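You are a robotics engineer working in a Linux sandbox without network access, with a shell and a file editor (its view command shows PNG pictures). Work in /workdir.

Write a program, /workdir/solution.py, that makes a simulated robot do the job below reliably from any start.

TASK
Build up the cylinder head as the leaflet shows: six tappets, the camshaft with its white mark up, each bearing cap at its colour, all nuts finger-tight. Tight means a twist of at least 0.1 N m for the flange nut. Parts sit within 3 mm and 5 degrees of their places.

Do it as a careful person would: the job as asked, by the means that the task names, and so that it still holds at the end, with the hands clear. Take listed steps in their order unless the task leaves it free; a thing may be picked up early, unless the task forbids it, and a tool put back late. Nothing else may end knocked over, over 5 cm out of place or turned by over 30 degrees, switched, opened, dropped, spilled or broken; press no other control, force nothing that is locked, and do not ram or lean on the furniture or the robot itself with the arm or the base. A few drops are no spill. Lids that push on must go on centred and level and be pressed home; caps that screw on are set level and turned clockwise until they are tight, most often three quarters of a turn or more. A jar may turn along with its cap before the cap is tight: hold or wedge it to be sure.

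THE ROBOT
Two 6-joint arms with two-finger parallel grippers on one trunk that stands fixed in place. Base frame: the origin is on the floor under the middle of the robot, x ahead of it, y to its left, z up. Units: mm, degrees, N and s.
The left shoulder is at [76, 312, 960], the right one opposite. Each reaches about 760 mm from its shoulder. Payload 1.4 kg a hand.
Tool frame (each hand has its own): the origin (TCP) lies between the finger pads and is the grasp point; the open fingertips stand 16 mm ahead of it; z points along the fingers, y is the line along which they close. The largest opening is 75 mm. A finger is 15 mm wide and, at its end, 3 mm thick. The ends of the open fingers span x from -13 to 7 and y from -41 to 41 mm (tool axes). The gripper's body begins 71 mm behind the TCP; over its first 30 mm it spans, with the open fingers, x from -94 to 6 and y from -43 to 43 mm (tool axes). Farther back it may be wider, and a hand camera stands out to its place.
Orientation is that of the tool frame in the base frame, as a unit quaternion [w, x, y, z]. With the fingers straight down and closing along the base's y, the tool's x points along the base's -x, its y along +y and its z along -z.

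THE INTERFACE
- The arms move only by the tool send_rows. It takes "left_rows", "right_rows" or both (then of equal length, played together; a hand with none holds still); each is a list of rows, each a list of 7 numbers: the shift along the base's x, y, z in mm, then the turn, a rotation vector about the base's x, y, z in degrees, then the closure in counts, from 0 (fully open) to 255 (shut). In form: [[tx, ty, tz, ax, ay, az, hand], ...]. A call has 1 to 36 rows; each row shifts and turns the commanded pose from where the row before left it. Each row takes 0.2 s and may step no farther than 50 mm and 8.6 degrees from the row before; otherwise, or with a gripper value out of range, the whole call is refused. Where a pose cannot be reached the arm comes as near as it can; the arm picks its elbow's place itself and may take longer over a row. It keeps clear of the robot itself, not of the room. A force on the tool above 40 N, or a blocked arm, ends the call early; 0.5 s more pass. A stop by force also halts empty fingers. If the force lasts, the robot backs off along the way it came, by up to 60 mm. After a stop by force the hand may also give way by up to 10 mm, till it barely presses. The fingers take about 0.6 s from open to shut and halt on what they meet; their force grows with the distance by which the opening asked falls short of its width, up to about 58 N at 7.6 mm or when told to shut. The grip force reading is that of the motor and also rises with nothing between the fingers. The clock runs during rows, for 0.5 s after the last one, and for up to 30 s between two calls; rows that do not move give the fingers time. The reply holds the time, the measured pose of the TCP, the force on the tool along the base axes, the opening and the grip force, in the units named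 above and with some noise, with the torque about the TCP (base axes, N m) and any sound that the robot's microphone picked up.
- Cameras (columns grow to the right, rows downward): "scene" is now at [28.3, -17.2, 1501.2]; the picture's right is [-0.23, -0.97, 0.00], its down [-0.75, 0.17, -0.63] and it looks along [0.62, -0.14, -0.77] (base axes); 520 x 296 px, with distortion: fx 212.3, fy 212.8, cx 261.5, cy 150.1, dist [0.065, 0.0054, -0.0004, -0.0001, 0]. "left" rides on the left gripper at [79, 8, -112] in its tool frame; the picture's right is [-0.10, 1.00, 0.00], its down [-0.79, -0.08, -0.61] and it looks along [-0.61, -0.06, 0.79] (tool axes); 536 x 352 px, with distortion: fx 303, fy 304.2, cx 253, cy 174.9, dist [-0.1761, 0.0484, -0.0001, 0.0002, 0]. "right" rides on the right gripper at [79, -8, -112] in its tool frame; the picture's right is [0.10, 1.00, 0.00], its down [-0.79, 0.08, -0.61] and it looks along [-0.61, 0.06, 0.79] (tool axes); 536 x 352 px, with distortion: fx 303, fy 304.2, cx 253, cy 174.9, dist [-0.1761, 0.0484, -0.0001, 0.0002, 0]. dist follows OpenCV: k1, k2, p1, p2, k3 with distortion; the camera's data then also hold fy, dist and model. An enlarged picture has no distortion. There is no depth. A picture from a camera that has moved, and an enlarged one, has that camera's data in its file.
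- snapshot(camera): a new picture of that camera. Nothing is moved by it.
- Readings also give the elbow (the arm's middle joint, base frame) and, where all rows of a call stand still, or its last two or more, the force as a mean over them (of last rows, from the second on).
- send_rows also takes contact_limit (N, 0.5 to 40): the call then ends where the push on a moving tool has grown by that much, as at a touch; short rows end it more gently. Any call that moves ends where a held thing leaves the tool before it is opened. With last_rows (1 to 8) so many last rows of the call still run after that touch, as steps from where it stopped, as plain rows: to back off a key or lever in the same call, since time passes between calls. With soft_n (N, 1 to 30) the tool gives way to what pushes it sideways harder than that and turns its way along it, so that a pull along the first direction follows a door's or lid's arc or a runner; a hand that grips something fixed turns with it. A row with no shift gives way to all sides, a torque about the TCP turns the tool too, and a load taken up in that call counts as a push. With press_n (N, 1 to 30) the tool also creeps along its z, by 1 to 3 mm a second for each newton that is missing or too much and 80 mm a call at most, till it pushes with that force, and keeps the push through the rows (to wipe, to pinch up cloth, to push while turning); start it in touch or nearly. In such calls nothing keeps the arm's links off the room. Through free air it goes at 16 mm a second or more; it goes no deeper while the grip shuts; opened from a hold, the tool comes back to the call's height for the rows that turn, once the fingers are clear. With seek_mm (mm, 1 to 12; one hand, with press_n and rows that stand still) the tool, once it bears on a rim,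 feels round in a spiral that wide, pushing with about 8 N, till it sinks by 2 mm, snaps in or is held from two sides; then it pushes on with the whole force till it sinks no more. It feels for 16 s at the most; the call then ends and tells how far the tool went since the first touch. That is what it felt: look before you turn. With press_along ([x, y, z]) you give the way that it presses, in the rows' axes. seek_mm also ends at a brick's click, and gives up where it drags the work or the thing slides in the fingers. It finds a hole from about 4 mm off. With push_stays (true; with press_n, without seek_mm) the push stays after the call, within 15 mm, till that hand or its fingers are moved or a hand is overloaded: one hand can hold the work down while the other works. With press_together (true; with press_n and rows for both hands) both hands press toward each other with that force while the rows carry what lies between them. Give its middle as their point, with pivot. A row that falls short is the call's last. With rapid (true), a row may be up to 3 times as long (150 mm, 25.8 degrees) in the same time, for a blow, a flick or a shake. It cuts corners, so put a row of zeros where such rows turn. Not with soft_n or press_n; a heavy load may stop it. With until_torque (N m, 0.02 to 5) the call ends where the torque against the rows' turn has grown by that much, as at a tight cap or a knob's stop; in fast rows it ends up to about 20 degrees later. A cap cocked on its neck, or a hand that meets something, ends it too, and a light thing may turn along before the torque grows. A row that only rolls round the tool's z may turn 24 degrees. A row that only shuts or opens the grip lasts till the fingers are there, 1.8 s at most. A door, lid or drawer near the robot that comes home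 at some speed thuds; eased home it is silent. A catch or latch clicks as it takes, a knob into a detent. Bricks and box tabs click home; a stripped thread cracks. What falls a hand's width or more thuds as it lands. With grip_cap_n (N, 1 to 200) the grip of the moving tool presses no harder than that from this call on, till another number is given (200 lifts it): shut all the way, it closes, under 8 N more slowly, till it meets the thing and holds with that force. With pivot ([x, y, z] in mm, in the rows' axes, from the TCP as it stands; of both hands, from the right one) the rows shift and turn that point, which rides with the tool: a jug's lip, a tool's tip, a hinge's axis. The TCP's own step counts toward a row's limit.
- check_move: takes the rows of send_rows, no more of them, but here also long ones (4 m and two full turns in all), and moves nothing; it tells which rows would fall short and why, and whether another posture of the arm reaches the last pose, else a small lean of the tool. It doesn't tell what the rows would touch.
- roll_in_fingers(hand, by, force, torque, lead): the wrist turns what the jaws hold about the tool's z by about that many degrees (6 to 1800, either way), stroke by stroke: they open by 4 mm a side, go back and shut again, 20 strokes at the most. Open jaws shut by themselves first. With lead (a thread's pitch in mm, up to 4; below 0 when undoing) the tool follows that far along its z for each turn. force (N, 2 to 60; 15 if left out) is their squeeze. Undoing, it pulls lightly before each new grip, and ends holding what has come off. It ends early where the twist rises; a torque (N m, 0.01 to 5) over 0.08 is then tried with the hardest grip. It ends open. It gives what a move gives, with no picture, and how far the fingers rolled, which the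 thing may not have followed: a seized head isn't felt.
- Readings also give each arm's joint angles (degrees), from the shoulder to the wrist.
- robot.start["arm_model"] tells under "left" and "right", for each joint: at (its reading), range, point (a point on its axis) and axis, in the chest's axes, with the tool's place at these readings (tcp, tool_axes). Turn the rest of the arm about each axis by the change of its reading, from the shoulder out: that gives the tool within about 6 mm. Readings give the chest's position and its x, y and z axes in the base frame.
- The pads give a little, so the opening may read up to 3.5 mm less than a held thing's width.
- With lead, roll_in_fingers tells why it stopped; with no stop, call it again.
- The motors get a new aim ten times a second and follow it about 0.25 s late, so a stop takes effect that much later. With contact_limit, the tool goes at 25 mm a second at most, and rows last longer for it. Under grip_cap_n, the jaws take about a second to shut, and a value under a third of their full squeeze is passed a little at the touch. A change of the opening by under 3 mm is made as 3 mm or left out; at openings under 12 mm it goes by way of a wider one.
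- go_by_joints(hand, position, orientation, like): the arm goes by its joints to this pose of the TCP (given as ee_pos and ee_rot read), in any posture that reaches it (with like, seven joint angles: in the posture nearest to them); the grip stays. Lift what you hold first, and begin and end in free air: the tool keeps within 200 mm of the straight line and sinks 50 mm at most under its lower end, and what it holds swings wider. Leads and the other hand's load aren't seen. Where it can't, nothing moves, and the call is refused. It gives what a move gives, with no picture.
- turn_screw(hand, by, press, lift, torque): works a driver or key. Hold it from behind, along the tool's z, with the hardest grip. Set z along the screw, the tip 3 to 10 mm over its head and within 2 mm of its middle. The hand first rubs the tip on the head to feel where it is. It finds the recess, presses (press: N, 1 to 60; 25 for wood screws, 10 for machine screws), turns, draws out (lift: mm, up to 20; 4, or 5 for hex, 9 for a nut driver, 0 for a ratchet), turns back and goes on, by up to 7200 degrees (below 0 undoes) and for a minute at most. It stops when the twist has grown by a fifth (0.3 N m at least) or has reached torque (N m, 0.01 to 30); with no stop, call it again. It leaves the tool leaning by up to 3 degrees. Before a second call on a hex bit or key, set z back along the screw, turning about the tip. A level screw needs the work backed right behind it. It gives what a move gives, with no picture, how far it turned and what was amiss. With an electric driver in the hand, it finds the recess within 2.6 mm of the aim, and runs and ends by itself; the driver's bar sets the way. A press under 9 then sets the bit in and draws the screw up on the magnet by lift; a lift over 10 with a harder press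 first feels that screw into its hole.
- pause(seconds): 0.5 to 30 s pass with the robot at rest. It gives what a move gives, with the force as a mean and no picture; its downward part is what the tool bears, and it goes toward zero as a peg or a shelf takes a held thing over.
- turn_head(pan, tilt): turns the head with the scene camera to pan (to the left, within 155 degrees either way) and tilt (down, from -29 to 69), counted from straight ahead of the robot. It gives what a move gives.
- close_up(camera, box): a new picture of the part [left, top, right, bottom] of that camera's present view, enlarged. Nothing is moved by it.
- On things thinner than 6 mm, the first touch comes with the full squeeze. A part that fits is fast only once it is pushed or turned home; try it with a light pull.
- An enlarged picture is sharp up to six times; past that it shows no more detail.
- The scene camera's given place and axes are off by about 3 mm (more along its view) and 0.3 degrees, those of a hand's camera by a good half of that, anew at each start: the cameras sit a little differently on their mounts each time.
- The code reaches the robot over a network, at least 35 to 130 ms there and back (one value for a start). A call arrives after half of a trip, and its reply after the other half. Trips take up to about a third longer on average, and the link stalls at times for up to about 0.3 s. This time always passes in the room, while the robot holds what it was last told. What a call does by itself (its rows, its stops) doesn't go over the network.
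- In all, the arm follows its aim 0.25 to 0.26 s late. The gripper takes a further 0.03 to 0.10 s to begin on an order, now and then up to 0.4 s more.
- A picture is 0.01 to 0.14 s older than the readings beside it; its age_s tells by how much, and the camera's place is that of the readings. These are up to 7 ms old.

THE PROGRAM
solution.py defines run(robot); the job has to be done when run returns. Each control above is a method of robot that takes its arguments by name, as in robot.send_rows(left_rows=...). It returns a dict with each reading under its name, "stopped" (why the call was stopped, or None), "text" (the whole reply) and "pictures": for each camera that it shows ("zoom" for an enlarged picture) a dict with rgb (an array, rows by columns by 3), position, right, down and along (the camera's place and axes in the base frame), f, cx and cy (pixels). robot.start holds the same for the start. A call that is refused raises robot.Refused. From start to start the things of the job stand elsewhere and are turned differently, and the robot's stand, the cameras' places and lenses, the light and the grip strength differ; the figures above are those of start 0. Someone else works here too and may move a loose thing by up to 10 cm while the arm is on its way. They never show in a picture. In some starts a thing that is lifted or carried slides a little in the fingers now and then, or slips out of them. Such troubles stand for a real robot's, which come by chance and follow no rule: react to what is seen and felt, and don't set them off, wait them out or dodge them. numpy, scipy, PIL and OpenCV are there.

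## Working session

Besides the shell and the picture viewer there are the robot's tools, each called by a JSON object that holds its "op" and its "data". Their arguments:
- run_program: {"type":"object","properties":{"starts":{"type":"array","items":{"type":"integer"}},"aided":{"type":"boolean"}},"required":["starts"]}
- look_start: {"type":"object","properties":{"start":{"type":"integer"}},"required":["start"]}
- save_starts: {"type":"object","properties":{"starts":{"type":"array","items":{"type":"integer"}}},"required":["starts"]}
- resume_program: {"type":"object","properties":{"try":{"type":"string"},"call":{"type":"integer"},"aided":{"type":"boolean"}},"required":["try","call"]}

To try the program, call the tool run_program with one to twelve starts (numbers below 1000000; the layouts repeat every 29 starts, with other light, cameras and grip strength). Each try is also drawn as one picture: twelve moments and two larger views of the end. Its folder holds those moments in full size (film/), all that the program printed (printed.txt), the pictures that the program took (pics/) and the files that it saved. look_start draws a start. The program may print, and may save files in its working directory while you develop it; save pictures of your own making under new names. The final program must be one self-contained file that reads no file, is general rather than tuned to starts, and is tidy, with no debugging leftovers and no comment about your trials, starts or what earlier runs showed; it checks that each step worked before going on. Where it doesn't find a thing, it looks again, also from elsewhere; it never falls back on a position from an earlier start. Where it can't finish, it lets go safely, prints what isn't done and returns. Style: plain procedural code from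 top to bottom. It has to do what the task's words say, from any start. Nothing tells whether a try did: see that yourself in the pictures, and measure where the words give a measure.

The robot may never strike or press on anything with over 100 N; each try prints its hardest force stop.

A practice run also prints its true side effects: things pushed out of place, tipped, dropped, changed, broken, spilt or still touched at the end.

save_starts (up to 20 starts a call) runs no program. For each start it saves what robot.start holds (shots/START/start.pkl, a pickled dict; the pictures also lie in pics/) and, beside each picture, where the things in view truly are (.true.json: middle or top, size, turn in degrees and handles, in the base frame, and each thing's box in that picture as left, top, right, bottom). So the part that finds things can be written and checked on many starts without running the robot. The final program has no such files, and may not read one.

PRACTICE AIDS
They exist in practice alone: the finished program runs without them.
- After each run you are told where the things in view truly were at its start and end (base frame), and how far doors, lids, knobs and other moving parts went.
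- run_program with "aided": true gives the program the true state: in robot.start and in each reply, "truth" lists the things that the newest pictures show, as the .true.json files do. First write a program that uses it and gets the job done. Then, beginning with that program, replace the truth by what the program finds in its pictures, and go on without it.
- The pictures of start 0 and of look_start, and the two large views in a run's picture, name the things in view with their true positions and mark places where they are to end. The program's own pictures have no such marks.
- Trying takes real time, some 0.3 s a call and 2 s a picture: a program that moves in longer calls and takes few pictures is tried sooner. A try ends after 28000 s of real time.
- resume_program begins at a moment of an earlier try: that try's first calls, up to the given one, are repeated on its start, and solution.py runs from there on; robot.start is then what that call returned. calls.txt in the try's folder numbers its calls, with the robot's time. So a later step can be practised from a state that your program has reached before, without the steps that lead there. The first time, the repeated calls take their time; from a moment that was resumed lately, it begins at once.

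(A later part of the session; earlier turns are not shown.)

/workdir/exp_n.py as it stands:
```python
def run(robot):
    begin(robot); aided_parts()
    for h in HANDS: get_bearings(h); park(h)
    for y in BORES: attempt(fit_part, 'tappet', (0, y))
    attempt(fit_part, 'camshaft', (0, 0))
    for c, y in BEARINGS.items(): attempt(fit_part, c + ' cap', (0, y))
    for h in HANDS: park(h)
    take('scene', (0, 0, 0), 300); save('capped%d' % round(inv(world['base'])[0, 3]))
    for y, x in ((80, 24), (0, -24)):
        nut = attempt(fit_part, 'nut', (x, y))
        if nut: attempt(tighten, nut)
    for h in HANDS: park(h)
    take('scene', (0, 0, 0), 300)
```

```bash
cd /workdir && wc -l src/*.py hooks.py exp_n.py && cat mk.sh && cat src/1_kin.py src/2_move.py
```

```text
  187 src/1_kin.py
  173 src/2_move.py
  201 src/3_see.py
  154 src/4_models.py
   81 src/5_survey.py
   97 src/5b_parts.py
  184 src/6_plan.py
  198 src/7_handle.py
   67 src/8_nuts.py
   40 src/9_job.py
   90 hooks.py
   13 exp_n.py
 1485 total
#!/bin/bash
# mk.sh [experiment.py]: builds lib.py (dev import) and solution.py
cd /workdir; cat src/[0-9]*.py > lib.py
if [ -n "$1" ]; then cat lib.py hooks.py $1 > solution.py; else cp lib.py solution.py; fi
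python3 -c "import solution"
"""Builds up the cylinder head: six tappets, the camshaft, three bearing caps, six nuts.

Places are given in the head's frame: origin in the middle of its deck, z up, y toward
the red bearing. A pose is a 4x4 matrix. Units are mm and degrees.
"""
import itertools

import cv2
import numpy as np
from scipy.spatial.transform import Rotation

HANDS = {'left': 1, 'right': -1}
TABLE = -88.0
LOW = np.array([-148, -88, 22, -88, 2, -118.0])
HIGH = np.array([173, 118, 175, 88, 178, 118.0])
OPEN = 75.0

world = {}
arms = {hand: {} for hand in HANDS}


class Trouble(Exception):
    """A step did not work out."""


# ---------------------------------------------------------------- poses

def shift(x, y=None, z=None):
    T = np.eye(4)
    T[:3, 3] = x if y is None else (x, y, z)
    return T


def spin(axis, degrees):
    """Turn about a coordinate axis; an array of angles gives an array of poses."""
    a = np.radians(degrees)
    i, j = (axis + 1) % 3, (axis + 2) % 3
    T = np.zeros(np.shape(a) + (4, 4))
    T[..., axis, axis] = T[..., 3, 3] = 1
    T[..., i, i] = T[..., j, j] = np.cos(a)
    T[..., j, i] = np.sin(a)
    T[..., i, j] = -np.sin(a)
    return T


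def pose(six):
    """Pose from a shift and a rotation vector."""
    T = shift(six[:3])
    T[:3, :3] = cv2.Rodrigues(np.radians(np.array(six[3:], float)))[0]
    return T


def six(T):
    """Shift and rotation vector of a pose."""
    return np.r_[T[:3, 3], Rotation.from_matrix(T[:3, :3]).as_rotvec(degrees=True)]


def step_between(A, B):
    """Shift and turn from pose A to pose B, along the outer frame's axes."""
    return np.r_[B[:3, 3] - A[:3, 3], six(B @ inv(A))[3:]]


def inv(T):
    return np.linalg.inv(T)


def apply(T, points):
    return np.asarray(points, float) @ np.swapaxes(T[..., :3, :3], -1, -2) + (
        T[..., None, :3, 3] if np.ndim(points) > 1 else T[..., :3, 3])


def heading(T):
    return np.degrees(np.arctan2(T[1, 0], T[0, 0]))


def wrap(degrees, period=360):
    return (degrees + period / 2) % period - period / 2


def reach(azimuth, tilt):
    """Tool orientation: fingers down, then tilted toward the azimuth; they close level."""
    return spin(2, azimuth) @ spin(1, 180 - np.asarray(tilt, float))


# ---------------------------------------------------------------- kinematics

def frames(hand, q):
    """Poses of the six joints and the tool in the base frame."""
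    s, q = HANDS[hand], np.asarray(q, float)
    chain = (((60, 300 * s, 960), 2, -s * q[..., 0]), ((20, 0, 0), 1, q[..., 1]),
             ((0, 0, 264), 1, q[..., 2]), ((-60, 0, 245), 1, q[..., 3]),
             ((0, 0, 74), 0, s * (90 - q[..., 4])), ((0, 0, 35.3), 2, -s * q[..., 5]))
    T, out = np.eye(4), []
    for offset, axis, angle in chain:
        T = T @ shift(offset) @ spin(axis, angle)
        out.append(T)
    return np.stack(out + [T @ shift(44, 0, 131)], -3)


def forward(hand, q):
    return frames(hand, q)[..., 6, :, :]


def inverse(hand, T):
    """Joint angles for tool poses in the base frame; NaN where the arm is too short."""
    s = HANDS[hand]
    wrist = apply(T, (-44, 0, -166.3)) - (60, 300 * s, 960)
    yaw = np.degrees(np.arctan2(wrist[..., 1], wrist[..., 0]))
    M = spin(2, -yaw) @ T
    pitch = np.arctan2(M[..., 0, 2], M[..., 2, 2]) % (2 * np.pi)
    r = np.hypot(wrist[..., 0], wrist[..., 1]) - 20 - 74 * np.sin(pitch)
    z = wrist[..., 2] - 74 * np.cos(pitch)
    upper, fore, crank = 264, np.hypot(60, 245), np.arctan2(60, 245)
    with np.errstate(invalid='ignore'):
        bend = np.arccos((r * r + z * z - upper ** 2 - fore ** 2) / (2 * upper * fore))
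    shoulder = np.arctan2(r, z) - np.arctan2(fore * np.sin(bend), upper + fore * np.cos(bend))
    return np.degrees(np.stack([
        -s * np.radians(yaw), shoulder, bend + crank, pitch - shoulder - bend - crank,
        np.pi / 2 + s * np.arcsin(np.clip(M[..., 1, 2], -1, 1)),
        -s * np.arctan2(M[..., 1, 0], M[..., 1, 1])], -1))


def joint_axes(hand, F):
    s = HANDS[hand]
    return np.stack([sign * F[..., j, :3, axis] for j, (axis, sign) in
                     enumerate(((2, -s), (1, 1), (1, 1), (1, 1), (0, -s), (2, -s)))], -2)


def jacobian(hand, q, point=(0, 0, 0)):
    """Shift of a point of the tool, and the tool's turn, per degree of each joint."""
    F = frames(hand, q)
    axes = joint_axes(hand, F)
    return np.vstack([np.radians(np.cross(axes, apply(F[6], point) - F[:6, :3, 3]).T), axes.T])


def gravity_torques(hand, q, load):
    """Rough torque (N m) of the arm's weight and a load (kg) on each joint."""
    F = frames(hand, q)
    at = F[..., :3, 3]
    masses = (((at[..., 1, :] + at[..., 2, :]) / 2, 1.2, 1), ((at[..., 2, :] + at[..., 3, :]) / 2, 1.0, 2),
              (at[..., 4, :], 0.5, 3), (apply(F[..., 6, :, :], (-40, 0, -110)), 1.0, 5), (at[..., 6, :], load, 5))
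    moment = sum(np.cross(centre[..., None, :] - at[..., :6, :], (0, 0, -0.00981 * kg))
                 * (np.arange(6) <= last)[:, None] for centre, kg, last in masses)
    return (moment * joint_axes(hand, F)).sum(-1)


# ---------------------------------------------------------------- where the hand truly is
# The motors' readings are off. Each arm has a vector of errors, which every sight of
# the head refines: joint offsets, joint give per N m, the base's place, the camera's
# mount, and small joint offsets that hold only near the present posture.

ERROR_MEAN = np.r_[np.zeros(6), 0, 0.1, 0.16, 0.5, 0.5, 0.5, np.zeros(18)]
ERROR_SPREAD = np.r_[[2.0] * 6, 0.01, 0.05, 0.08, 0.25, 0.3, 0.3, [4] * 3, [0.4] * 3,
                     [0.4] * 3, [0.25] * 3, 0.06, 0.06, 0.08, 0.1, 0.1, 0.1]
LOCAL = slice(24, 30)


def joint_errors(hand, q, errors):
    return errors[:6] + errors[LOCAL] + errors[6:12] * gravity_torques(hand, q, arms[hand]['load'])


def base_pose(errors):
    return world['base'] @ shift(0, 0, 960) @ pose(errors[12:18]) @ shift(0, 0, -960)


def tool_pose(hand, q=None, errors=None):
    """True pose of the tool for these motor angles (the present ones if left out)."""
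    q = arms[hand]['q'] if q is None else q
    errors = arms[hand]['errors'] if errors is None else errors
    return base_pose(errors) @ forward(hand, q + joint_errors(hand, q, errors))


def camera_pose(hand, errors=None):
    errors = arms[hand]['errors'] if errors is None else errors
    return tool_pose(hand, None, errors) @ pose(errors[18:24]) @ arms[hand]['mount']


def joints_for(hand, T):
    """Motor angles that truly bring the tool to the pose (or poses) T."""
    errors = arms[hand]['errors']
    q = inverse(hand, inv(base_pose(errors)) @ T)
    return q - joint_errors(hand, q - joint_errors(hand, q, errors), errors)


def joint_room(q):
    """Degrees to the nearest joint limit; negative where there is no such posture."""
    return np.nan_to_num(np.minimum(q - LOW, HIGH - q).min(-1), nan=-99)


# ---------------------------------------------------------------- moving
# Each joint is a spring that sticks until its command leads it by a degree or so. All
# moves are therefore made in joint angles, with that lead added, and only then turned
# into rows. The smallest steps are made by short kicks, or by a shaking that dies away.

STIFFNESS = np.array([1.4, 1.4, 1.4, 0.175, 0.175, 0.175])
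LEAD = np.array([0.3, 1.45, 0.6, 0.7, 0.65, 0.5])
KICK = np.array([0.75, 2.2, 1.2, 1.1, 1.2, 0.8])
SHAKEN = np.array([True, False, False, False, True, True])
BACKLASH = np.array([0.15, 0, 0, 0, 0.12, 0.1])


def read_pose(reply, hand):
    T = shift(reply[hand + '_ee_pos'])
    T[:3, :3] = Rotation.from_quat(np.roll(reply[hand + '_ee_rot'], -1)).as_matrix()
    return T


def note(reply):
    """Takes in a reply's readings. The tool's pose refines the coarser joint angles."""
    for hand, arm in arms.items():
        if hand + '_ee_pos' not in reply:
            continue
        q = np.delete(reply[hand + '_joint angles'], 2)
        weight = np.array([1 / 0.08] * 3 + [1 / 0.06] * 3)
        A = np.vstack([jacobian(hand, q) * weight[:, None], np.eye(6) / 0.03])
        miss = step_between(forward(hand, q), read_pose(reply, hand)) * weight
        q = arm['read'] = q + np.linalg.lstsq(A, np.r_[miss, np.zeros(6)], rcond=None)[0]
        q = np.clip(arm.get('q', q), q - BACKLASH, q + BACKLASH)
        keep = np.ones(30)
        keep[LOCAL] = np.exp(-np.abs(q - arm.get('q', q)).sum() / 12)
        arm['errors'] = arm['errors'] * keep
        arm['doubt'] = arm['doubt'] * np.outer(keep, keep) + np.diag((1 - keep ** 2) * ERROR_SPREAD ** 2)
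        arm.update(q=q, gap=reply[hand + '_finger_gap'], force=np.array(reply[hand + '_wrist_force']))
    return reply


def rows_for(hand, start, commands):
    """Rows that take the commanded posture through (joint angles, opening) pairs."""
    rows = []
    for q, gap in commands:
        probe = forward(hand, np.linspace(start, q, 6))
        steps = np.array([step_between(a, b) for a, b in zip(probe, probe[1:])])
        longest = 5 * max(np.linalg.norm(steps[:, :3], axis=1).max() / 45, np.linalg.norm(steps[:, 3:], axis=1).max() / 8)
        poses = forward(hand, np.linspace(start, q, int(longest) + 2))
        closure = int(round(np.clip(255 * (1 - gap / OPEN), 0, 255)))
        rows += [[*map(float, step_between(a, b)), closure] for a, b in zip(poses, poses[1:])]
        start = q
    return rows


def send(hand, commands, **options):
    """Runs the commands. True if they ended at the torque that was asked for."""
    arm = arms[hand]
    rows = rows_for(hand, arm['aim'], commands)
    arm['aim'], arm['asked'] = commands[-1]
    for first in range(0, len(rows), 36):
        reply = note(world['robot'].send_rows(**{hand + '_rows': rows[first:first + 36]}, **options))
        if reply['stopped'] or 'out of reach' in reply['text']:
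            arm['aim'] = arm['read']
            if 'until_torque' in options and 'torque' in str(reply['stopped']):
                return True
            raise Trouble('the %s arm was stopped: %s' % (hand, reply['stopped'] or 'out of reach'))
        if arm['part'] and arm['gap'] < 0.6 * KINDS[arm['part']['kind']]['width']:
            raise Trouble('the %s has slipped out' % arm['part']['name'])
    return False


def lead_for(hand, q, force, point):
    """The lead with which the joints exert a force (N) at a point of the tool."""
    return np.degrees(jacobian(hand, q, point)[:3].T @ force) / 1000 / STIFFNESS


def resting(hand, q):
    """The command that holds a posture with no joint about to slip."""
    arm = arms[hand]
    return q + arm['lead'].mean(0) + lead_for(hand, q, (0, 0, 9.81 * arm['load']), arm['load_at'])


def follow(hand, path, gap=None, free=True, rest=1, regrip=None, **options):
    """Follows a path of motor angles; in free air it also learns each joint's lead.

    The fingers go to `regrip` before the arm starts, or to `gap` while it moves."""
    arm = arms[hand]
    if (joint_room(np.array(path)) < 1).any():
        raise Trouble('the %s arm cannot reach that far' % hand)
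    ways = np.diff([arm['q']] + list(path), axis=0)
    commands = [resting(hand, q) + np.clip(way / 0.05, -1, 1) * (arm['lead'][1] - arm['lead'][0]) / 2 for q, way in zip(path, ways)]
    gap = next(value for value in (regrip, gap, arm['asked']) if value is not None)
    ended = send(hand, [(q, gap) for q in [arm['aim']] * (regrip is not None) + commands + commands[-1:] * rest], **options)
    for j in np.flatnonzero(np.abs(ways[-3:].sum(0)) > 1.5) if free else ():
        arm['lead'][int(ways[-1, j] > 0), j] += np.clip(0.3 * (path[-1][j] - arm['q'][j]), -0.25, 0.25)
    usual = np.array([-LEAD, LEAD])
    arm['lead'] = np.clip(arm['lead'], usual - 0.9 * LEAD, usual + 0.9 * LEAD)
    return ended


def straight(start, end, stride):
    """Poses along the straight way to `end`, at most `stride` mm apart."""
    step = step_between(start, end)
    n = int(max(np.linalg.norm(step[:3]), 6 * np.linalg.norm(step[3:])) / stride) + 1
    return np.array([shift(start[:3, 3]) @ pose(step * k / n) @ shift(-start[:3, 3]) @ start for k in range(1, n + 1)])


def line(hand, T, stride=20, **options):
    """Moves the tool along a straight line to the pose T."""
    follow(hand, list(joints_for(hand, straight(tool_pose(hand), T, stride))), **options)


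def nudge(hand, change):
    """Turns the joints by small angles, and learns from how far they went."""
    arm = arms[hand]
    goal, way, side = arm['q'] + change, np.sign(change), (change > 0).astype(int)
    shaken = (change != 0) & SHAKEN
    kicked = (change != 0) & ~SHAKEN & (np.abs(change) < 0.7)
    commands = np.tile(resting(hand, goal - change * kicked), (17 if shaken.any() else 5, 1))
    commands[:4] += ~kicked * ~shaken * way * (arm['lead'][1] - arm['lead'][0]) / 2
    commands[0] += kicked * way * (arm['kick'][side, range(6)] + np.abs(change) / 0.42)
    for k, size in enumerate(np.linspace(1.8, 0.8, len(commands) - 1)):
        commands[k] += shaken * KICK * size * np.cos(np.radians(90 * k + np.array((0, 0, 0, 0, 0, 90))))
    send(hand, [(command, arm['asked']) for command in commands])
    arm['q'] = np.where(shaken, arm['read'], arm['q'])
    arm['lead'] += 0.6 * shaken * np.clip(goal - arm['q'], -0.4, 0.4)
    for j in np.flatnonzero(kicked):
        short = way[j] * (goal - arm['q'])[j]
        arm['kick'][side[j], j] = np.clip(arm['kick'][side[j], j] + 0.8 * short, 0.4 * KICK[j], 2 * KICK[j])


def miss_at(hand, T, point, glide):
    """What a point of the tool lacks to its place in pose T, and how the joints mend that.

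    With `glide`, the height apart, it is what would be lacking after the shoulder alone
    had brought the point down."""
    miss = step_between(tool_pose(hand) @ shift(point), T @ shift(point))
    J = np.kron(np.eye(2), world['base'][:3, :3]) @ jacobian(hand, arms[hand]['q'], point)
    slide = np.eye(6) - glide * np.outer(J[:, 1] / J[2, 1] * (1, 1, 0, 1, 1, 1), (0, 0, 1, 0, 0, 0))
    return slide @ miss, slide @ J


def settle(hand, T, slack, point=(0, 0, 0), hover=0, tries=8):
    """Nudges as few joints as will do till the tool is at pose T, or hovers that high over it.

    `slack` is what is allowed along each axis and about each. Returns the miss in slacks."""
    jitter = np.array([0.07, 0.25, 0.5, 0.1, 0.07, 0.12])
    slack = np.array(slack, float)
    for attempt in range(tries + 1):
        miss, J = miss_at(hand, T, point, hover > 0)
        miss, J = (miss + (0, 0, hover, 0, 0, 0)) / slack, J / slack[:, None]
        if np.linalg.norm(miss) < 1 or attempt == tries:
            return np.linalg.norm(miss)
        options = []
        for used in np.array(list(itertools.product((False, True), repeat=6)))[1:]:
            change = np.zeros(6)
            change[used] = np.linalg.lstsq(J[:, used], miss, rcond=None)[0]
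            cost = ((J @ change - miss) ** 2).sum() + ((J * used * (jitter + 0.1 * np.abs(change))) ** 2).sum()
            options.append((cost, change))
        nudge(hand, min(options, key=lambda option: option[0])[1])


def go_by_joints(hand, q):
    """A move after which the commanded posture is known exactly."""
    T = forward(hand, q)
    note(world['robot'].go_by_joints(hand=hand, position=T[:3, 3].tolist(), like=np.insert(q, 2, 0).tolist(),
                                     orientation=np.roll(Rotation.from_matrix(T[:3, :3]).as_quat(), 1).tolist()))
    arms[hand]['aim'] = q


def set_fingers(hand, gap, force=None):
    options = {} if force is None else {'grip_cap_n': force}
    send(hand, [(arms[hand]['aim'], gap)], **options)
    return arms[hand]['gap']
```

```bash
cd /workdir && cat src/3_see.py src/4_models.py
```

```text
# ---------------------------------------------------------------- pictures

def camera_in_base(picture):
    u, _, v = np.linalg.svd(np.stack([picture['right'], picture['down'], picture['along']], 1))
    T = shift(picture['position'])
    T[:3, :3] = u @ v
    return T


def pixels(view, points):
    """Image places of points given in the camera's frame."""
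    return points[..., :2] / np.maximum(points[..., 2:], 1) * view['f'] + view['centre']


def project(view, points):
    return pixels(view, apply(inv(view['pose']), points))


def blot(view, points):
    """Bars the part of a view that the hull of these points covers."""
    hull = cv2.convexHull(np.clip(project(view, points), -9000, 9000).astype(np.int32))
    cv2.fillConvexPoly(view['barred'], hull, 1)


def take(camera, around=None, width=None):
    """An enlarged view, `width` mm wide, round a point; the whole view if none is given."""
    lens = world['lenses'][camera]
    rows, columns = lens['rgb'].shape[:2]
    box = [0, 0, columns, rows]
    if around is not None:
        at = apply(inv(world['scene'] if camera == 'scene' else camera_pose(camera)), around)
        u, v = at[:2] / at[2] * np.polyval([lens['dist'][1], lens['dist'][0], 1], min(1, (at[:2] ** 2).sum() / at[2] ** 2))
        half = np.clip(width / 2 * lens['f'] / at[2], columns / 12, columns / 2) * np.array([1, rows / columns])
        middle = np.clip((lens['cx'] + lens['f'] * u, lens['cy'] + lens['f'] * v), half, (columns, rows) - half)
        box = [int(round(edge)) for edge in (*(middle - half), *(middle + half))]
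    picture = note(world['robot'].close_up(camera=camera, box=box))['pictures']['zoom']
    rgb = np.asarray(picture['rgb'], np.float32) / 255
    view = dict(camera=camera, f=picture['f'], centre=np.array([picture['cx'], picture['cy']]),
                rgb=rgb, smooth=cv2.GaussianBlur(np.sqrt(rgb), (0, 0), 0.7), barred=np.zeros(rgb.shape[:2], np.uint8))
    if camera == 'scene':
        view['pose'] = world['scene'] = world['base'] @ camera_in_base(picture)
        return view
    view.update(pose=camera_pose(camera), tool=tool_pose(camera), gap=arms[camera]['gap'])
    for side, (a, b) in itertools.product((-1, 1), zip(FINGER, FINGER[1:])):
        blot(view, apply(view['tool'], [(x, side * (view['gap'] / 2 + y), z) for z, back, front, thick in (a, b)
                                        for x in (back - 1, front + 1) for y in (-0.7, thick + 1)]))
    blot(view, apply(view['tool'], list(itertools.product((-80, 10), (-65, 65), (-54, -100)))))
    return view


# ---------------------------------------------------------------- fitting outlines
# A model is a function that gives, for an eye at some place in the thing's own frame,
# the points of the edges in sight and the direction of the edge at each.

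def segment(a, b, n):
    a, b = np.array(a, float), np.array(b, float)
    return np.c_[a + (np.arange(n)[:, None] + 0.7) / (n + 0.4) * (b - a), np.tile((b - a) / np.linalg.norm(b - a), (n, 1))]


def polyline(corners, spacing):
    return np.vstack([segment(a, b, max(1, round(np.linalg.norm(np.subtract(a, b)) / spacing)))
                      for a, b in zip(corners, corners[1:])])


def rectangle(a, b, spacing):
    """The rectangle with these opposite corners, square to an axis."""
    axis = np.flatnonzero(np.not_equal(a, b))[0]
    c, d = list(a), list(b)
    c[axis], d[axis] = b[axis], a[axis]
    return polyline([a, c, b, d, a], spacing)


def arc(centre, radius, n, middle=0, span=360):
    a = np.radians(middle + span * ((np.arange(n) + 0.5) / n - 0.5))
    return np.c_[centre + radius * np.c_[np.cos(a), np.sin(a), 0 * a], -np.sin(a), np.cos(a), 0 * a]


def bearing(eye, centre=(0, 0)):
    return np.degrees(np.arctan2(eye[1] - centre[1], eye[0] - centre[0]))


def flanks(centre, radius, low, high, eye, n):
    """The two outlines of an upright cylinder."""
    off = np.degrees(np.arccos(min(1, radius / np.hypot(*(eye[:2] - centre)))))
    feet = arc((*centre, 0), radius, 2, bearing(eye, centre), 4 * off)[:, :3]
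    return np.vstack([segment(foot + (0, 0, low), foot + (0, 0, high), n) for foot in feet])


def moved(T, edges):
    return np.c_[apply(T, edges[:, :3]), edges[:, 3:] @ T[:3, :3].T]


def in_sight(edges, eye, boxes):
    """Leaves out the points that lie behind boxes, each given by two opposite corners."""
    boxes, points = np.array(boxes, float), edges[:, None, :3]
    ray = eye - points
    ray = np.where(np.abs(ray) < 1e-6, 1e-6, ray) / np.linalg.norm(ray, axis=2, keepdims=True)
    a = (np.minimum(boxes[:, :3], boxes[:, 3:]) + 0.3 - points) / ray
    b = (np.maximum(boxes[:, :3], boxes[:, 3:]) - 0.3 - points) / ray
    enter, leave = np.minimum(a, b).max(2), np.maximum(a, b).min(2)
    return edges[~((leave > np.maximum(enter, 0) + 0.5) & (leave > 2.5)).any(1)]


def outline_in(view, model, T):
    """A model's points that a view shows, with their image places and edge normals."""
    to_camera = inv(view['pose']) @ T
    edges = model(inv(to_camera)[:3, 3])
    seen = moved(to_camera, edges)
    uv = pixels(view, seen[:, :3])
    along = pixels(view, seen[:, :3] + 0.1 * seen[:, 3:]) - uv
    length = np.linalg.norm(along, axis=1)
    size = np.array(view['barred'].shape[::-1])
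    ok = (seen[:, 2] > 20) & (uv > 4).all(1) & (uv < size - 5).all(1) & (length * seen[:, 2] > 0.012 * view['f'])
    ok[ok] = view['barred'][uv[ok, 1].astype(int), uv[ok, 0].astype(int)] == 0
    return edges[ok, :3], uv[ok], along[ok, ::-1] * (-1, 1) / length[ok, None]


def sample(image, uv):
    uv = uv.astype(np.float32)
    return cv2.remap(image, uv[..., 0], uv[..., 1], cv2.INTER_LINEAR, borderMode=cv2.BORDER_REPLICATE)


def edges_near(view, uv, normal, reach_px):
    """The four strongest edges across each point: their offsets and how much each counts."""
    offsets = np.arange(-reach_px - 1, reach_px + 1.01, 0.5)
    across = uv[:, None] + offsets[:, None] * normal[:, None]
    profile = sum(sample(view['smooth'], across + k * normal[:, None, ::-1] * (1, -1)) for k in (-1.5, 0, 1.5)) / 3
    slope = np.linalg.norm(profile[:, 2:] - profile[:, :-2], axis=2)
    a, b, c = slope[:, :-2], slope[:, 1:-1], slope[:, 2:]
    strength = np.where((b >= c) & (b > a) & (b > 0.01), b, 0)
    offsets = offsets[2:-2] + 0.25 * (a - c) / np.minimum(a - 2 * b + c, -1e-9)
    best = np.argsort(-strength, 1)[:, :4]
    strength = np.take_along_axis(strength, best, 1)
    return (np.where(strength > 0, np.take_along_axis(offsets, best, 1), 0),
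            strength / (strength + 0.03) * np.sqrt(strength / (strength[:, :1] + 1e-9)))


def fit(views, model, start, doubt, T=None, blurs=(3, 1.7, 1), edge_error=0.0):
    """Draws a model onto the edges in the views, from pose T, held to `start` by `doubt`.

    Returns the pose, its covariance and the share of the outline that lies on edges."""
    T = start if T is None else T
    prior, information, support = inv(doubt), inv(doubt), 0.0
    for blur in blurs:
        found = []
        for view in views:
            points, uv, normal = outline_in(view, model, T)
            if len(points) > 3:
                offsets, worth = edges_near(view, uv, normal, int(2 * blur + 1.5))
                found.append((view, points, normal, (uv * normal).sum(1)[:, None] + offsets, worth))
        if not found:
            return T, doubt, 0.0
        for _ in range(4):
            information, pull, weights = prior, -prior @ six(inv(start) @ T), []
            for view, points, normal, targets, worth in found:
                to_camera = inv(view['pose']) @ T
                seen = apply(to_camera, points)
                misses = targets - (pixels(view, seen) * normal).sum(1)[:, None]
                votes = worth * np.exp(-0.5 * (misses / blur) ** 2)
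                miss, weight = misses[np.arange(len(votes)), votes.argmax(1)], votes.max(1)
                slope = np.c_[normal, -(normal * seen[:, :2]).sum(1) / seen[:, 2]] * view['f'] / seen[:, 2:] @ to_camera[:3, :3]
                J = np.c_[slope, np.radians(np.cross(points, slope))]
                sure = weight / (blur ** 2 + (edge_error * view['f'] / seen[:, 2]) ** 2)
                information = information + J.T * sure @ J
                pull = pull + J.T @ (sure * miss)
                weights.append(weight)
            T = T @ pose(np.linalg.solve(information, pull))
        support = np.concatenate(weights).mean()
    return T, inv(information), support


def likely_places(view, model, T, within, count):
    """Slides a model's outline over a view by up to `within` mm; the best poses."""
    points, uv, normal = outline_in(view, model, T)
    if len(points) < 8:
        return []
    scale = view['f'] / np.median(apply(inv(view['pose']) @ T, points)[:, 2])
    stride = max(1.5, within * scale / 22)
    soft = cv2.GaussianBlur(view['smooth'], (0, 0), 0.7 * stride)
    grid = np.arange(-within * scale, within * scale + stride, stride)
    slides = np.stack(np.meshgrid(grid, grid), -1).reshape(-1, 2)
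    thin = slice(None, None, len(points) // 200 + 1)
    at, across = uv[thin, None] + slides, stride * normal[thin, None]
    slope = np.linalg.norm(sample(soft, at + across) - sample(soft, at - across), axis=2)
    score = (slope / (slope + 0.05)).mean(0).reshape(len(grid), -1)
    peaks = np.flatnonzero(score == cv2.dilate(score, np.ones((3, 3))))
    peaks = peaks[np.argsort(-score.flat[peaks])[:count]]
    return [shift(view['pose'][:3, :2] @ slides[k] / scale) @ T for k in peaks]


def find(views, model, start, doubt, within, variants=(np.eye(4),), count=3, blurs=(4, 2.5, 1.5, 1)):
    """Like fit, but searches first; `variants` are other attitudes to try."""
    tries = [T for variant in variants for T in likely_places(views[0], model, start @ variant, within, count)]
    fits = [fit(views, model, start, doubt, T, blurs) for T in tries]
    return max(fits, key=lambda result: result[2], default=(start, doubt, 0.0))


def spread(*deviations):
    return np.diag(np.array(deviations, float) ** 2)


# ---------------------------------------------------------------- the things' shapes

BEARINGS = {'red': 80, 'yellow': 0, 'blue': -80}
BORES = (100, 60, 20, -20, -60, -100)
STUD_X, STUD_TOP, POST_TOP = 24, 57.25, 25.9
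# Sections of a finger: z, back x, front x, thickness.
FINGER = ((15, -5.4, 6, 3), (4, -15.2, 6, 4.1), (-6, -24.1, 6, 5.9), (-14, -31.3, 6, 8.2), (-28, -43.7, 6.5, 13.9),
          (-50, -62, 8, 22), (-70, -80, 8, 26))


def head_model(eye):
    edges, boxes = [], [(-50, -127, -62, 50, 127, -1.5)]
    for y in BEARINGS.values():
        edges += [rectangle((-52.64, y - 9.05, 4.87), (-46, y + 9.05, 4.87), 3),
                  rectangle((-33.33, y - 6.92, 9.27), (-33.33, y + 6.92, 23.43), 2.5)]
        boxes.append((-15, y - 6, 0, 15, y + 6, 16))
        for s in (-1, 1):
            stud = (s * STUD_X, y)
            edges += [flanks(stud, 3.89, 28, 55, eye, 8),
                      arc((*stud, STUD_TOP), 2.85, 6, bearing(eye, stud) + 180, 160),
                      rectangle((s * 15.2, y - 8.93, POST_TOP), (s * 33, y + 8.93, POST_TOP), 4.3)]
            edges += [segment((s * x, y + side, 2), (s * x, y + side, 25), 4) for x in (15.2, 32.9) for side in (-8.55, 8.55)]
            boxes += [(s * 15, y - 8.8, 0, s * 33, y + 8.8, POST_TOP), (s * STUD_X - 3, y - 3, 0, s * STUD_X + 3, y + 3, 56)]
        port = [arc((0, 9.22 * s, 0), 13, 6, 90 * s, 175) for s in (-1, 1)]
        port += [segment((13 * s, -9.22 * s, 0), (13 * s, 9.22 * s, 0), 5) for s in (-1, 1)]
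        port = moved(shift(-55.74, y, -40.1) @ spin(1, 90), np.vstack(port))
        port[:, 0] += 3.45 * ((np.cross(port[:, 3:], (1, 0, 0)) * (eye - port[:, :3])).sum(1) < 0)
        edges.append(port)
    for y in BORES:
        near, steep = bearing(eye, (0, y)), eye[2] > np.hypot(eye[0], eye[1] - y)
        edges += [arc((0, y, 0), 13.18, 16, near + 180, 180),
                  arc((0, y, 0), 13.18, 12, near, 160) if steep else arc((0, y, 1), 14.2, 10, near, 90)]
    plate = rectangle((-69.74, -159.56, -82.3), (69.74, 159.56, -82.3), 13)
    plate[:, 2] -= 5.7 * ((np.cross(plate[:, 3:], (0, 0, 1)) * (eye - plate[:, :3])).sum(1) > 0)
    for s in (-1, 1):
        edges += [arc((57.9 * s, y, -81.3), 7.81, 10) for y in (-147.8, 147.8)]
        edges += [segment((50.64 * s, y, -60), (50.64 * s, y, -12), 6) for y in (-127.74, 127.74)]
        edges += [segment((-44, 127.9 * s, z), (44, 127.9 * s, z), 10) for z in (0, -62.7)]
        edges.append(rectangle((45.34 * s, -127.9, 4.53), (53.83 * s, 127.9, 4.53), 11))
        boxes.append((45.4 * s, -127.9, -4, 53.7 * s, 127.9, 4.3))
    return in_sight(np.vstack(edges + [plate]), eye, boxes + fitted_boxes())


def fingers_model(eye):
    """The outline of the wide open fingers, in the tool's frame."""
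    lines = (((6.37, 2.83, 14), (7, 8.26, -18), 14), ((7, 11.42, -23), (7, 20.64, -45), 8), ((6.37, 2.83, 14.93), (6.37, 0, 14.93), 3),
             ((6.37, 0, 14.93), (-5, 0, 14.93), 6), ((-7.5, 0.1, 12), (-16.5, -0.05, 1), 8))
    return np.vstack([segment(*((x, s * (OPEN / 2 + y), z) for x, y, z in (a, b)), n) for a, b, n in lines for s in (-1, 1)])


LEAFLET = np.array([(152, 211.5, 263), (0, 211.5, 0), (0, -211.5, 0), (152, -211.5, 263)])


def leaflet_model(eye):
    """The leaning sheet, from the middle of its foot."""
    return polyline([*LEAFLET, LEAFLET[0]], 10)


def tappet_model(eye):
    near = bearing(eye)
    return np.vstack([arc((0, 0, 24), 12.2, 48, near), arc((0, 0, 23.3), 12.95, 12, near, 140),
                      arc((0, 0, 0.8), 12.95, 14, near, 150), flanks((0, 0), 12.95, 2, 12, eye, 6)])


def nut_model(eye):
    """A flange nut, its flats square to x."""
    near = bearing(eye)
    edges = [arc((0, 0, 11), 6.22, 24, near), arc((0, 0, 11), 4.34, 24, near),
             arc((0, 0, 0.28), 8.5, 20, near, 190), arc((0, 0, 1.4), 8.5, 10, near, 120)]
    for turn in range(0, 360, 60):
        if abs(wrap(turn + 30 - near)) < 115:
            edges.append(moved(spin(2, turn + 30), segment((7.55, 0, 3), (7.55, 0, 9.5), 4)))
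        if abs(wrap(turn - near)) < 75:
            edges.append(moved(spin(2, turn), segment((6.5, -3.75, 2.6), (6.5, 3.75, 2.6), 4)))
    return np.vstack(edges)


def cap_model(eye):
    """A bearing cap, its length along x."""
    edges = [rectangle((-14.65, -5.26, 18.2), (14.65, 5.26, 18.2), 1.5)]
    for s in (-1, 1):
        edges += [arc((STUD_X * s, 0, 18), 4.31, 16), moved(shift(0, 6 * s, 0) @ spin(0, 90), arc((0, 0, 0), 11.6, 10, 90, 170))]
        edges += [segment((x * s, -7, z), (x * s, 7, z), 6) for x, z in ((14.9, 18), (32.8, 18), (33.1, 0.2))]
        edges += [segment((17 * s, y, z), (31 * s, y, z), 6) for y in (-9.1, 9.1) for z in (0.2, 18)]
        for x, y in itertools.product((-7, 7), repeat=2):
            sides = flanks((STUD_X * s + x, y), 2.1, 2, 16, eye, 4)
            edges.append(sides[((sides[:, :2] - (STUD_X * s + x, y)) * (x, y) > -1).all(1)])
    return in_sight(np.vstack(edges), eye, [(-33, -8.5, 0, -15, 8.5, 17.8), (15, -8.5, 0, 33, 8.5, 17.8), (-15, -6, 0, 15, 6, 17.8)])


def camshaft_model(eye):
    """The camshaft along y, white mark up. It is drawn standing on end and then laid down."""
    lying = spin(0, -90)
    eye = apply(inv(lying), eye)
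    lobe = np.vstack([arc((0, 0, 0), 14.75, 14, 180, 253), arc((14.6, 0, 0), 6.04, 4, 0, 107),
                      segment((8.8, -11.85, 0), (18.2, -4.85, 0), 4), segment((18.2, 4.85, 0), (8.8, 11.85, 0), 4)])
    tooth = polyline([(23.9, -3.07, 0), (27.4, 0, 0), (23.9, 3.07, 0)], 9)
    teeth = np.vstack([moved(spin(2, 360 / 22 * k - 90), tooth) for k in range(1, 22)])
    discs = [(moved(spin(2, nose), lobe), 14.75, y - 5.55, y + 5.55) for y, nose in zip(BORES, np.repeat((-90, 150, 30), 2))]
    discs += [(arc((0, 0, 0), r, 20), r, a, b) for r, a, b in ((13, 6.6, 9.4), (13, -9.4, -6.6), (16, 133, 149), (11, -122, 140))]
    discs.append((teeth, 24, 136.2, 142))
    edges = [flanks((0, 0), 11, -122, 133, eye, 60), rectangle((-3.55, -28.3, 135.6), (3.55, -28.3, 142.5), 1.7)]
    edges += [segment((x, -28.3, z), (x, -17, z), 5) for x in (-3.55, 3.55) for z in (135.6, 142.5)]
    for rim, _, low, high in discs:
        front = (np.cross(rim[:, 3:], (0, 0, 1)) * (eye - rim[:, :3])).sum(1) > 0
        edges += [moved(shift(0, 0, z), rim[front | (s * (eye[2] - z) > 0)]) for z, s in ((low, -1), (high, 1))]
    edges = in_sight(np.vstack(edges), eye, [(-3.55, -28.3, 135.6, 3.55, -14, 142.5)])
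    for _, radius, low, high in discs:
        at, ray = edges[:, :3], eye - edges[:, :3] + 1e-6
        enter, leave = np.sort(((low + 0.3, high - 0.3) - at[:, 2:]) / ray[:, 2:], 1).clip(0).T
        nearest = np.clip(-(at * ray)[:, :2].sum(1) / (ray[:, :2] ** 2).sum(1), enter, leave)
        edges = edges[(leave == 0) | (np.linalg.norm((at + nearest[:, None] * ray)[:, :2], axis=1) > radius - 0.3)]
    return moved(lying, edges)


# A solid is an upright block with rounded corners: x, y, half length, half width, radius, bottom, top.
HEAD_SOLIDS = [(0, 0, 54, 128, 0, TABLE, 1), (0, 0, 70, 160, 0, TABLE, -76)] + [
    (49.6 * s, 0, 4.3, 128, 0, 0, 4.6) for s in (-1, 1)] + [
    (x * s, y, *shape) for y in BEARINGS.values() for s in (-1, 1) for x, *shape in (
        (STUD_X, 0, 0, 3.9, 0, STUD_TOP), (STUD_X, 8.9, 8.9, 0, 0, POST_TOP), (12, 3, 6, 0, 0, POST_TOP), (4.5, 4.5, 6, 0, 0, 18))]
LEAFLET_SOLIDS = [(100 + 0.29 * z, 0, 100 - 0.29 * z, 213, 0, 0, z + 22) for z in range(0, 263, 22)]
CRADLE_SOLIDS = [(0, 0, 22, 100, 0, 0, 9), (0, 80, 22, 6, 0, 0, 34), (0, -80, 22, 6, 0, 0, 34)]
ROBOT_SOLIDS = [(0, 0, 172, 500, 0, 0, 860), (60, 300, 0, 0, 60, 0, 1000), (60, -300, 0, 0, 60, 0, 1000)]
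# askew: doubt about a found part's turn; width: where it is gripped; opening, squeeze: of the fingers, to take it;
# mouth: its height as it starts into its place; seat: its height in its place.
KINDS = {
    'tappet': dict(model=tappet_model, askew=0, width=26, opening=48, squeeze=40, kg=0.05, mouth=0, seat=-13.2,
                   solids=[(0, 0, 0, 0, 13, 0, 24)]),
    'nut': dict(model=nut_model, askew=20, width=13, opening=34, squeeze=40, kg=0.01, mouth=STUD_TOP, seat=44.1,
                solids=[(0, 0, 0, 0, 7, 0, 11), (0, 0, 0, 0, 8.5, 0, 3)]),
    'cap': dict(model=cap_model, askew=6, width=12, opening=40, squeeze=40, kg=0.04, mouth=STUD_TOP, seat=26,
                solids=[(0, 0, 15, 6, 0, 0, 18), (24, 0, 9, 9, 0, 0, 18), (-24, 0, 9, 9, 0, 0, 18)]),
    'camshaft': dict(model=camshaft_model, askew=2, width=22, opening=56, squeeze=200, kg=0.8, mouth=30, seat=26,
                     solids=[(0, 6, 9, 128, 0, -11, 11), (0, 141, 16, 8, 0, -16, 16)]
                     + [(0, 139, a, 3.5, 0, -b, b) for a, b in ((27.5, 14), (23.5, 23.5), (14, 28.5))]
                     + [(0, y, 12, 1.5, 0, -13, 13) for y in (-8, 8)]
                     + [(x, y, 15, 5.6, 0, -16, top) for y, x, top in zip(BORES, (0, 0, -2, -2, 2, 2), (21, 21, 15, 15, 15, 15))]),
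}
ROUND = ('tappet', 'nut')


def fitted_boxes():
    """Boxes round the parts that already sit on the head."""
    return [(*(part['pose'][:3, 3] + (x - a - r, y - b - r, bottom)), *(part['pose'][:3, 3] + (x + a + r, y + b + r, top)))
            for part in world['parts'] if part['state'] == 'fitted' for x, y, a, b, r, bottom, top in KINDS[part['kind']]['solids']]


def hulls(kind, margin=0.0):
    """For each solid of a part, points on its outline."""
    return [np.vstack([arc((x + i * a, y + j * b, z), r + margin, 12 if r else 4)[:, :3]
                       for i in (-1, 1) for j in (-1, 1) for z in (bottom - margin, top + margin)])
            for x, y, a, b, r, bottom, top in KINDS[kind]['solids']]
```

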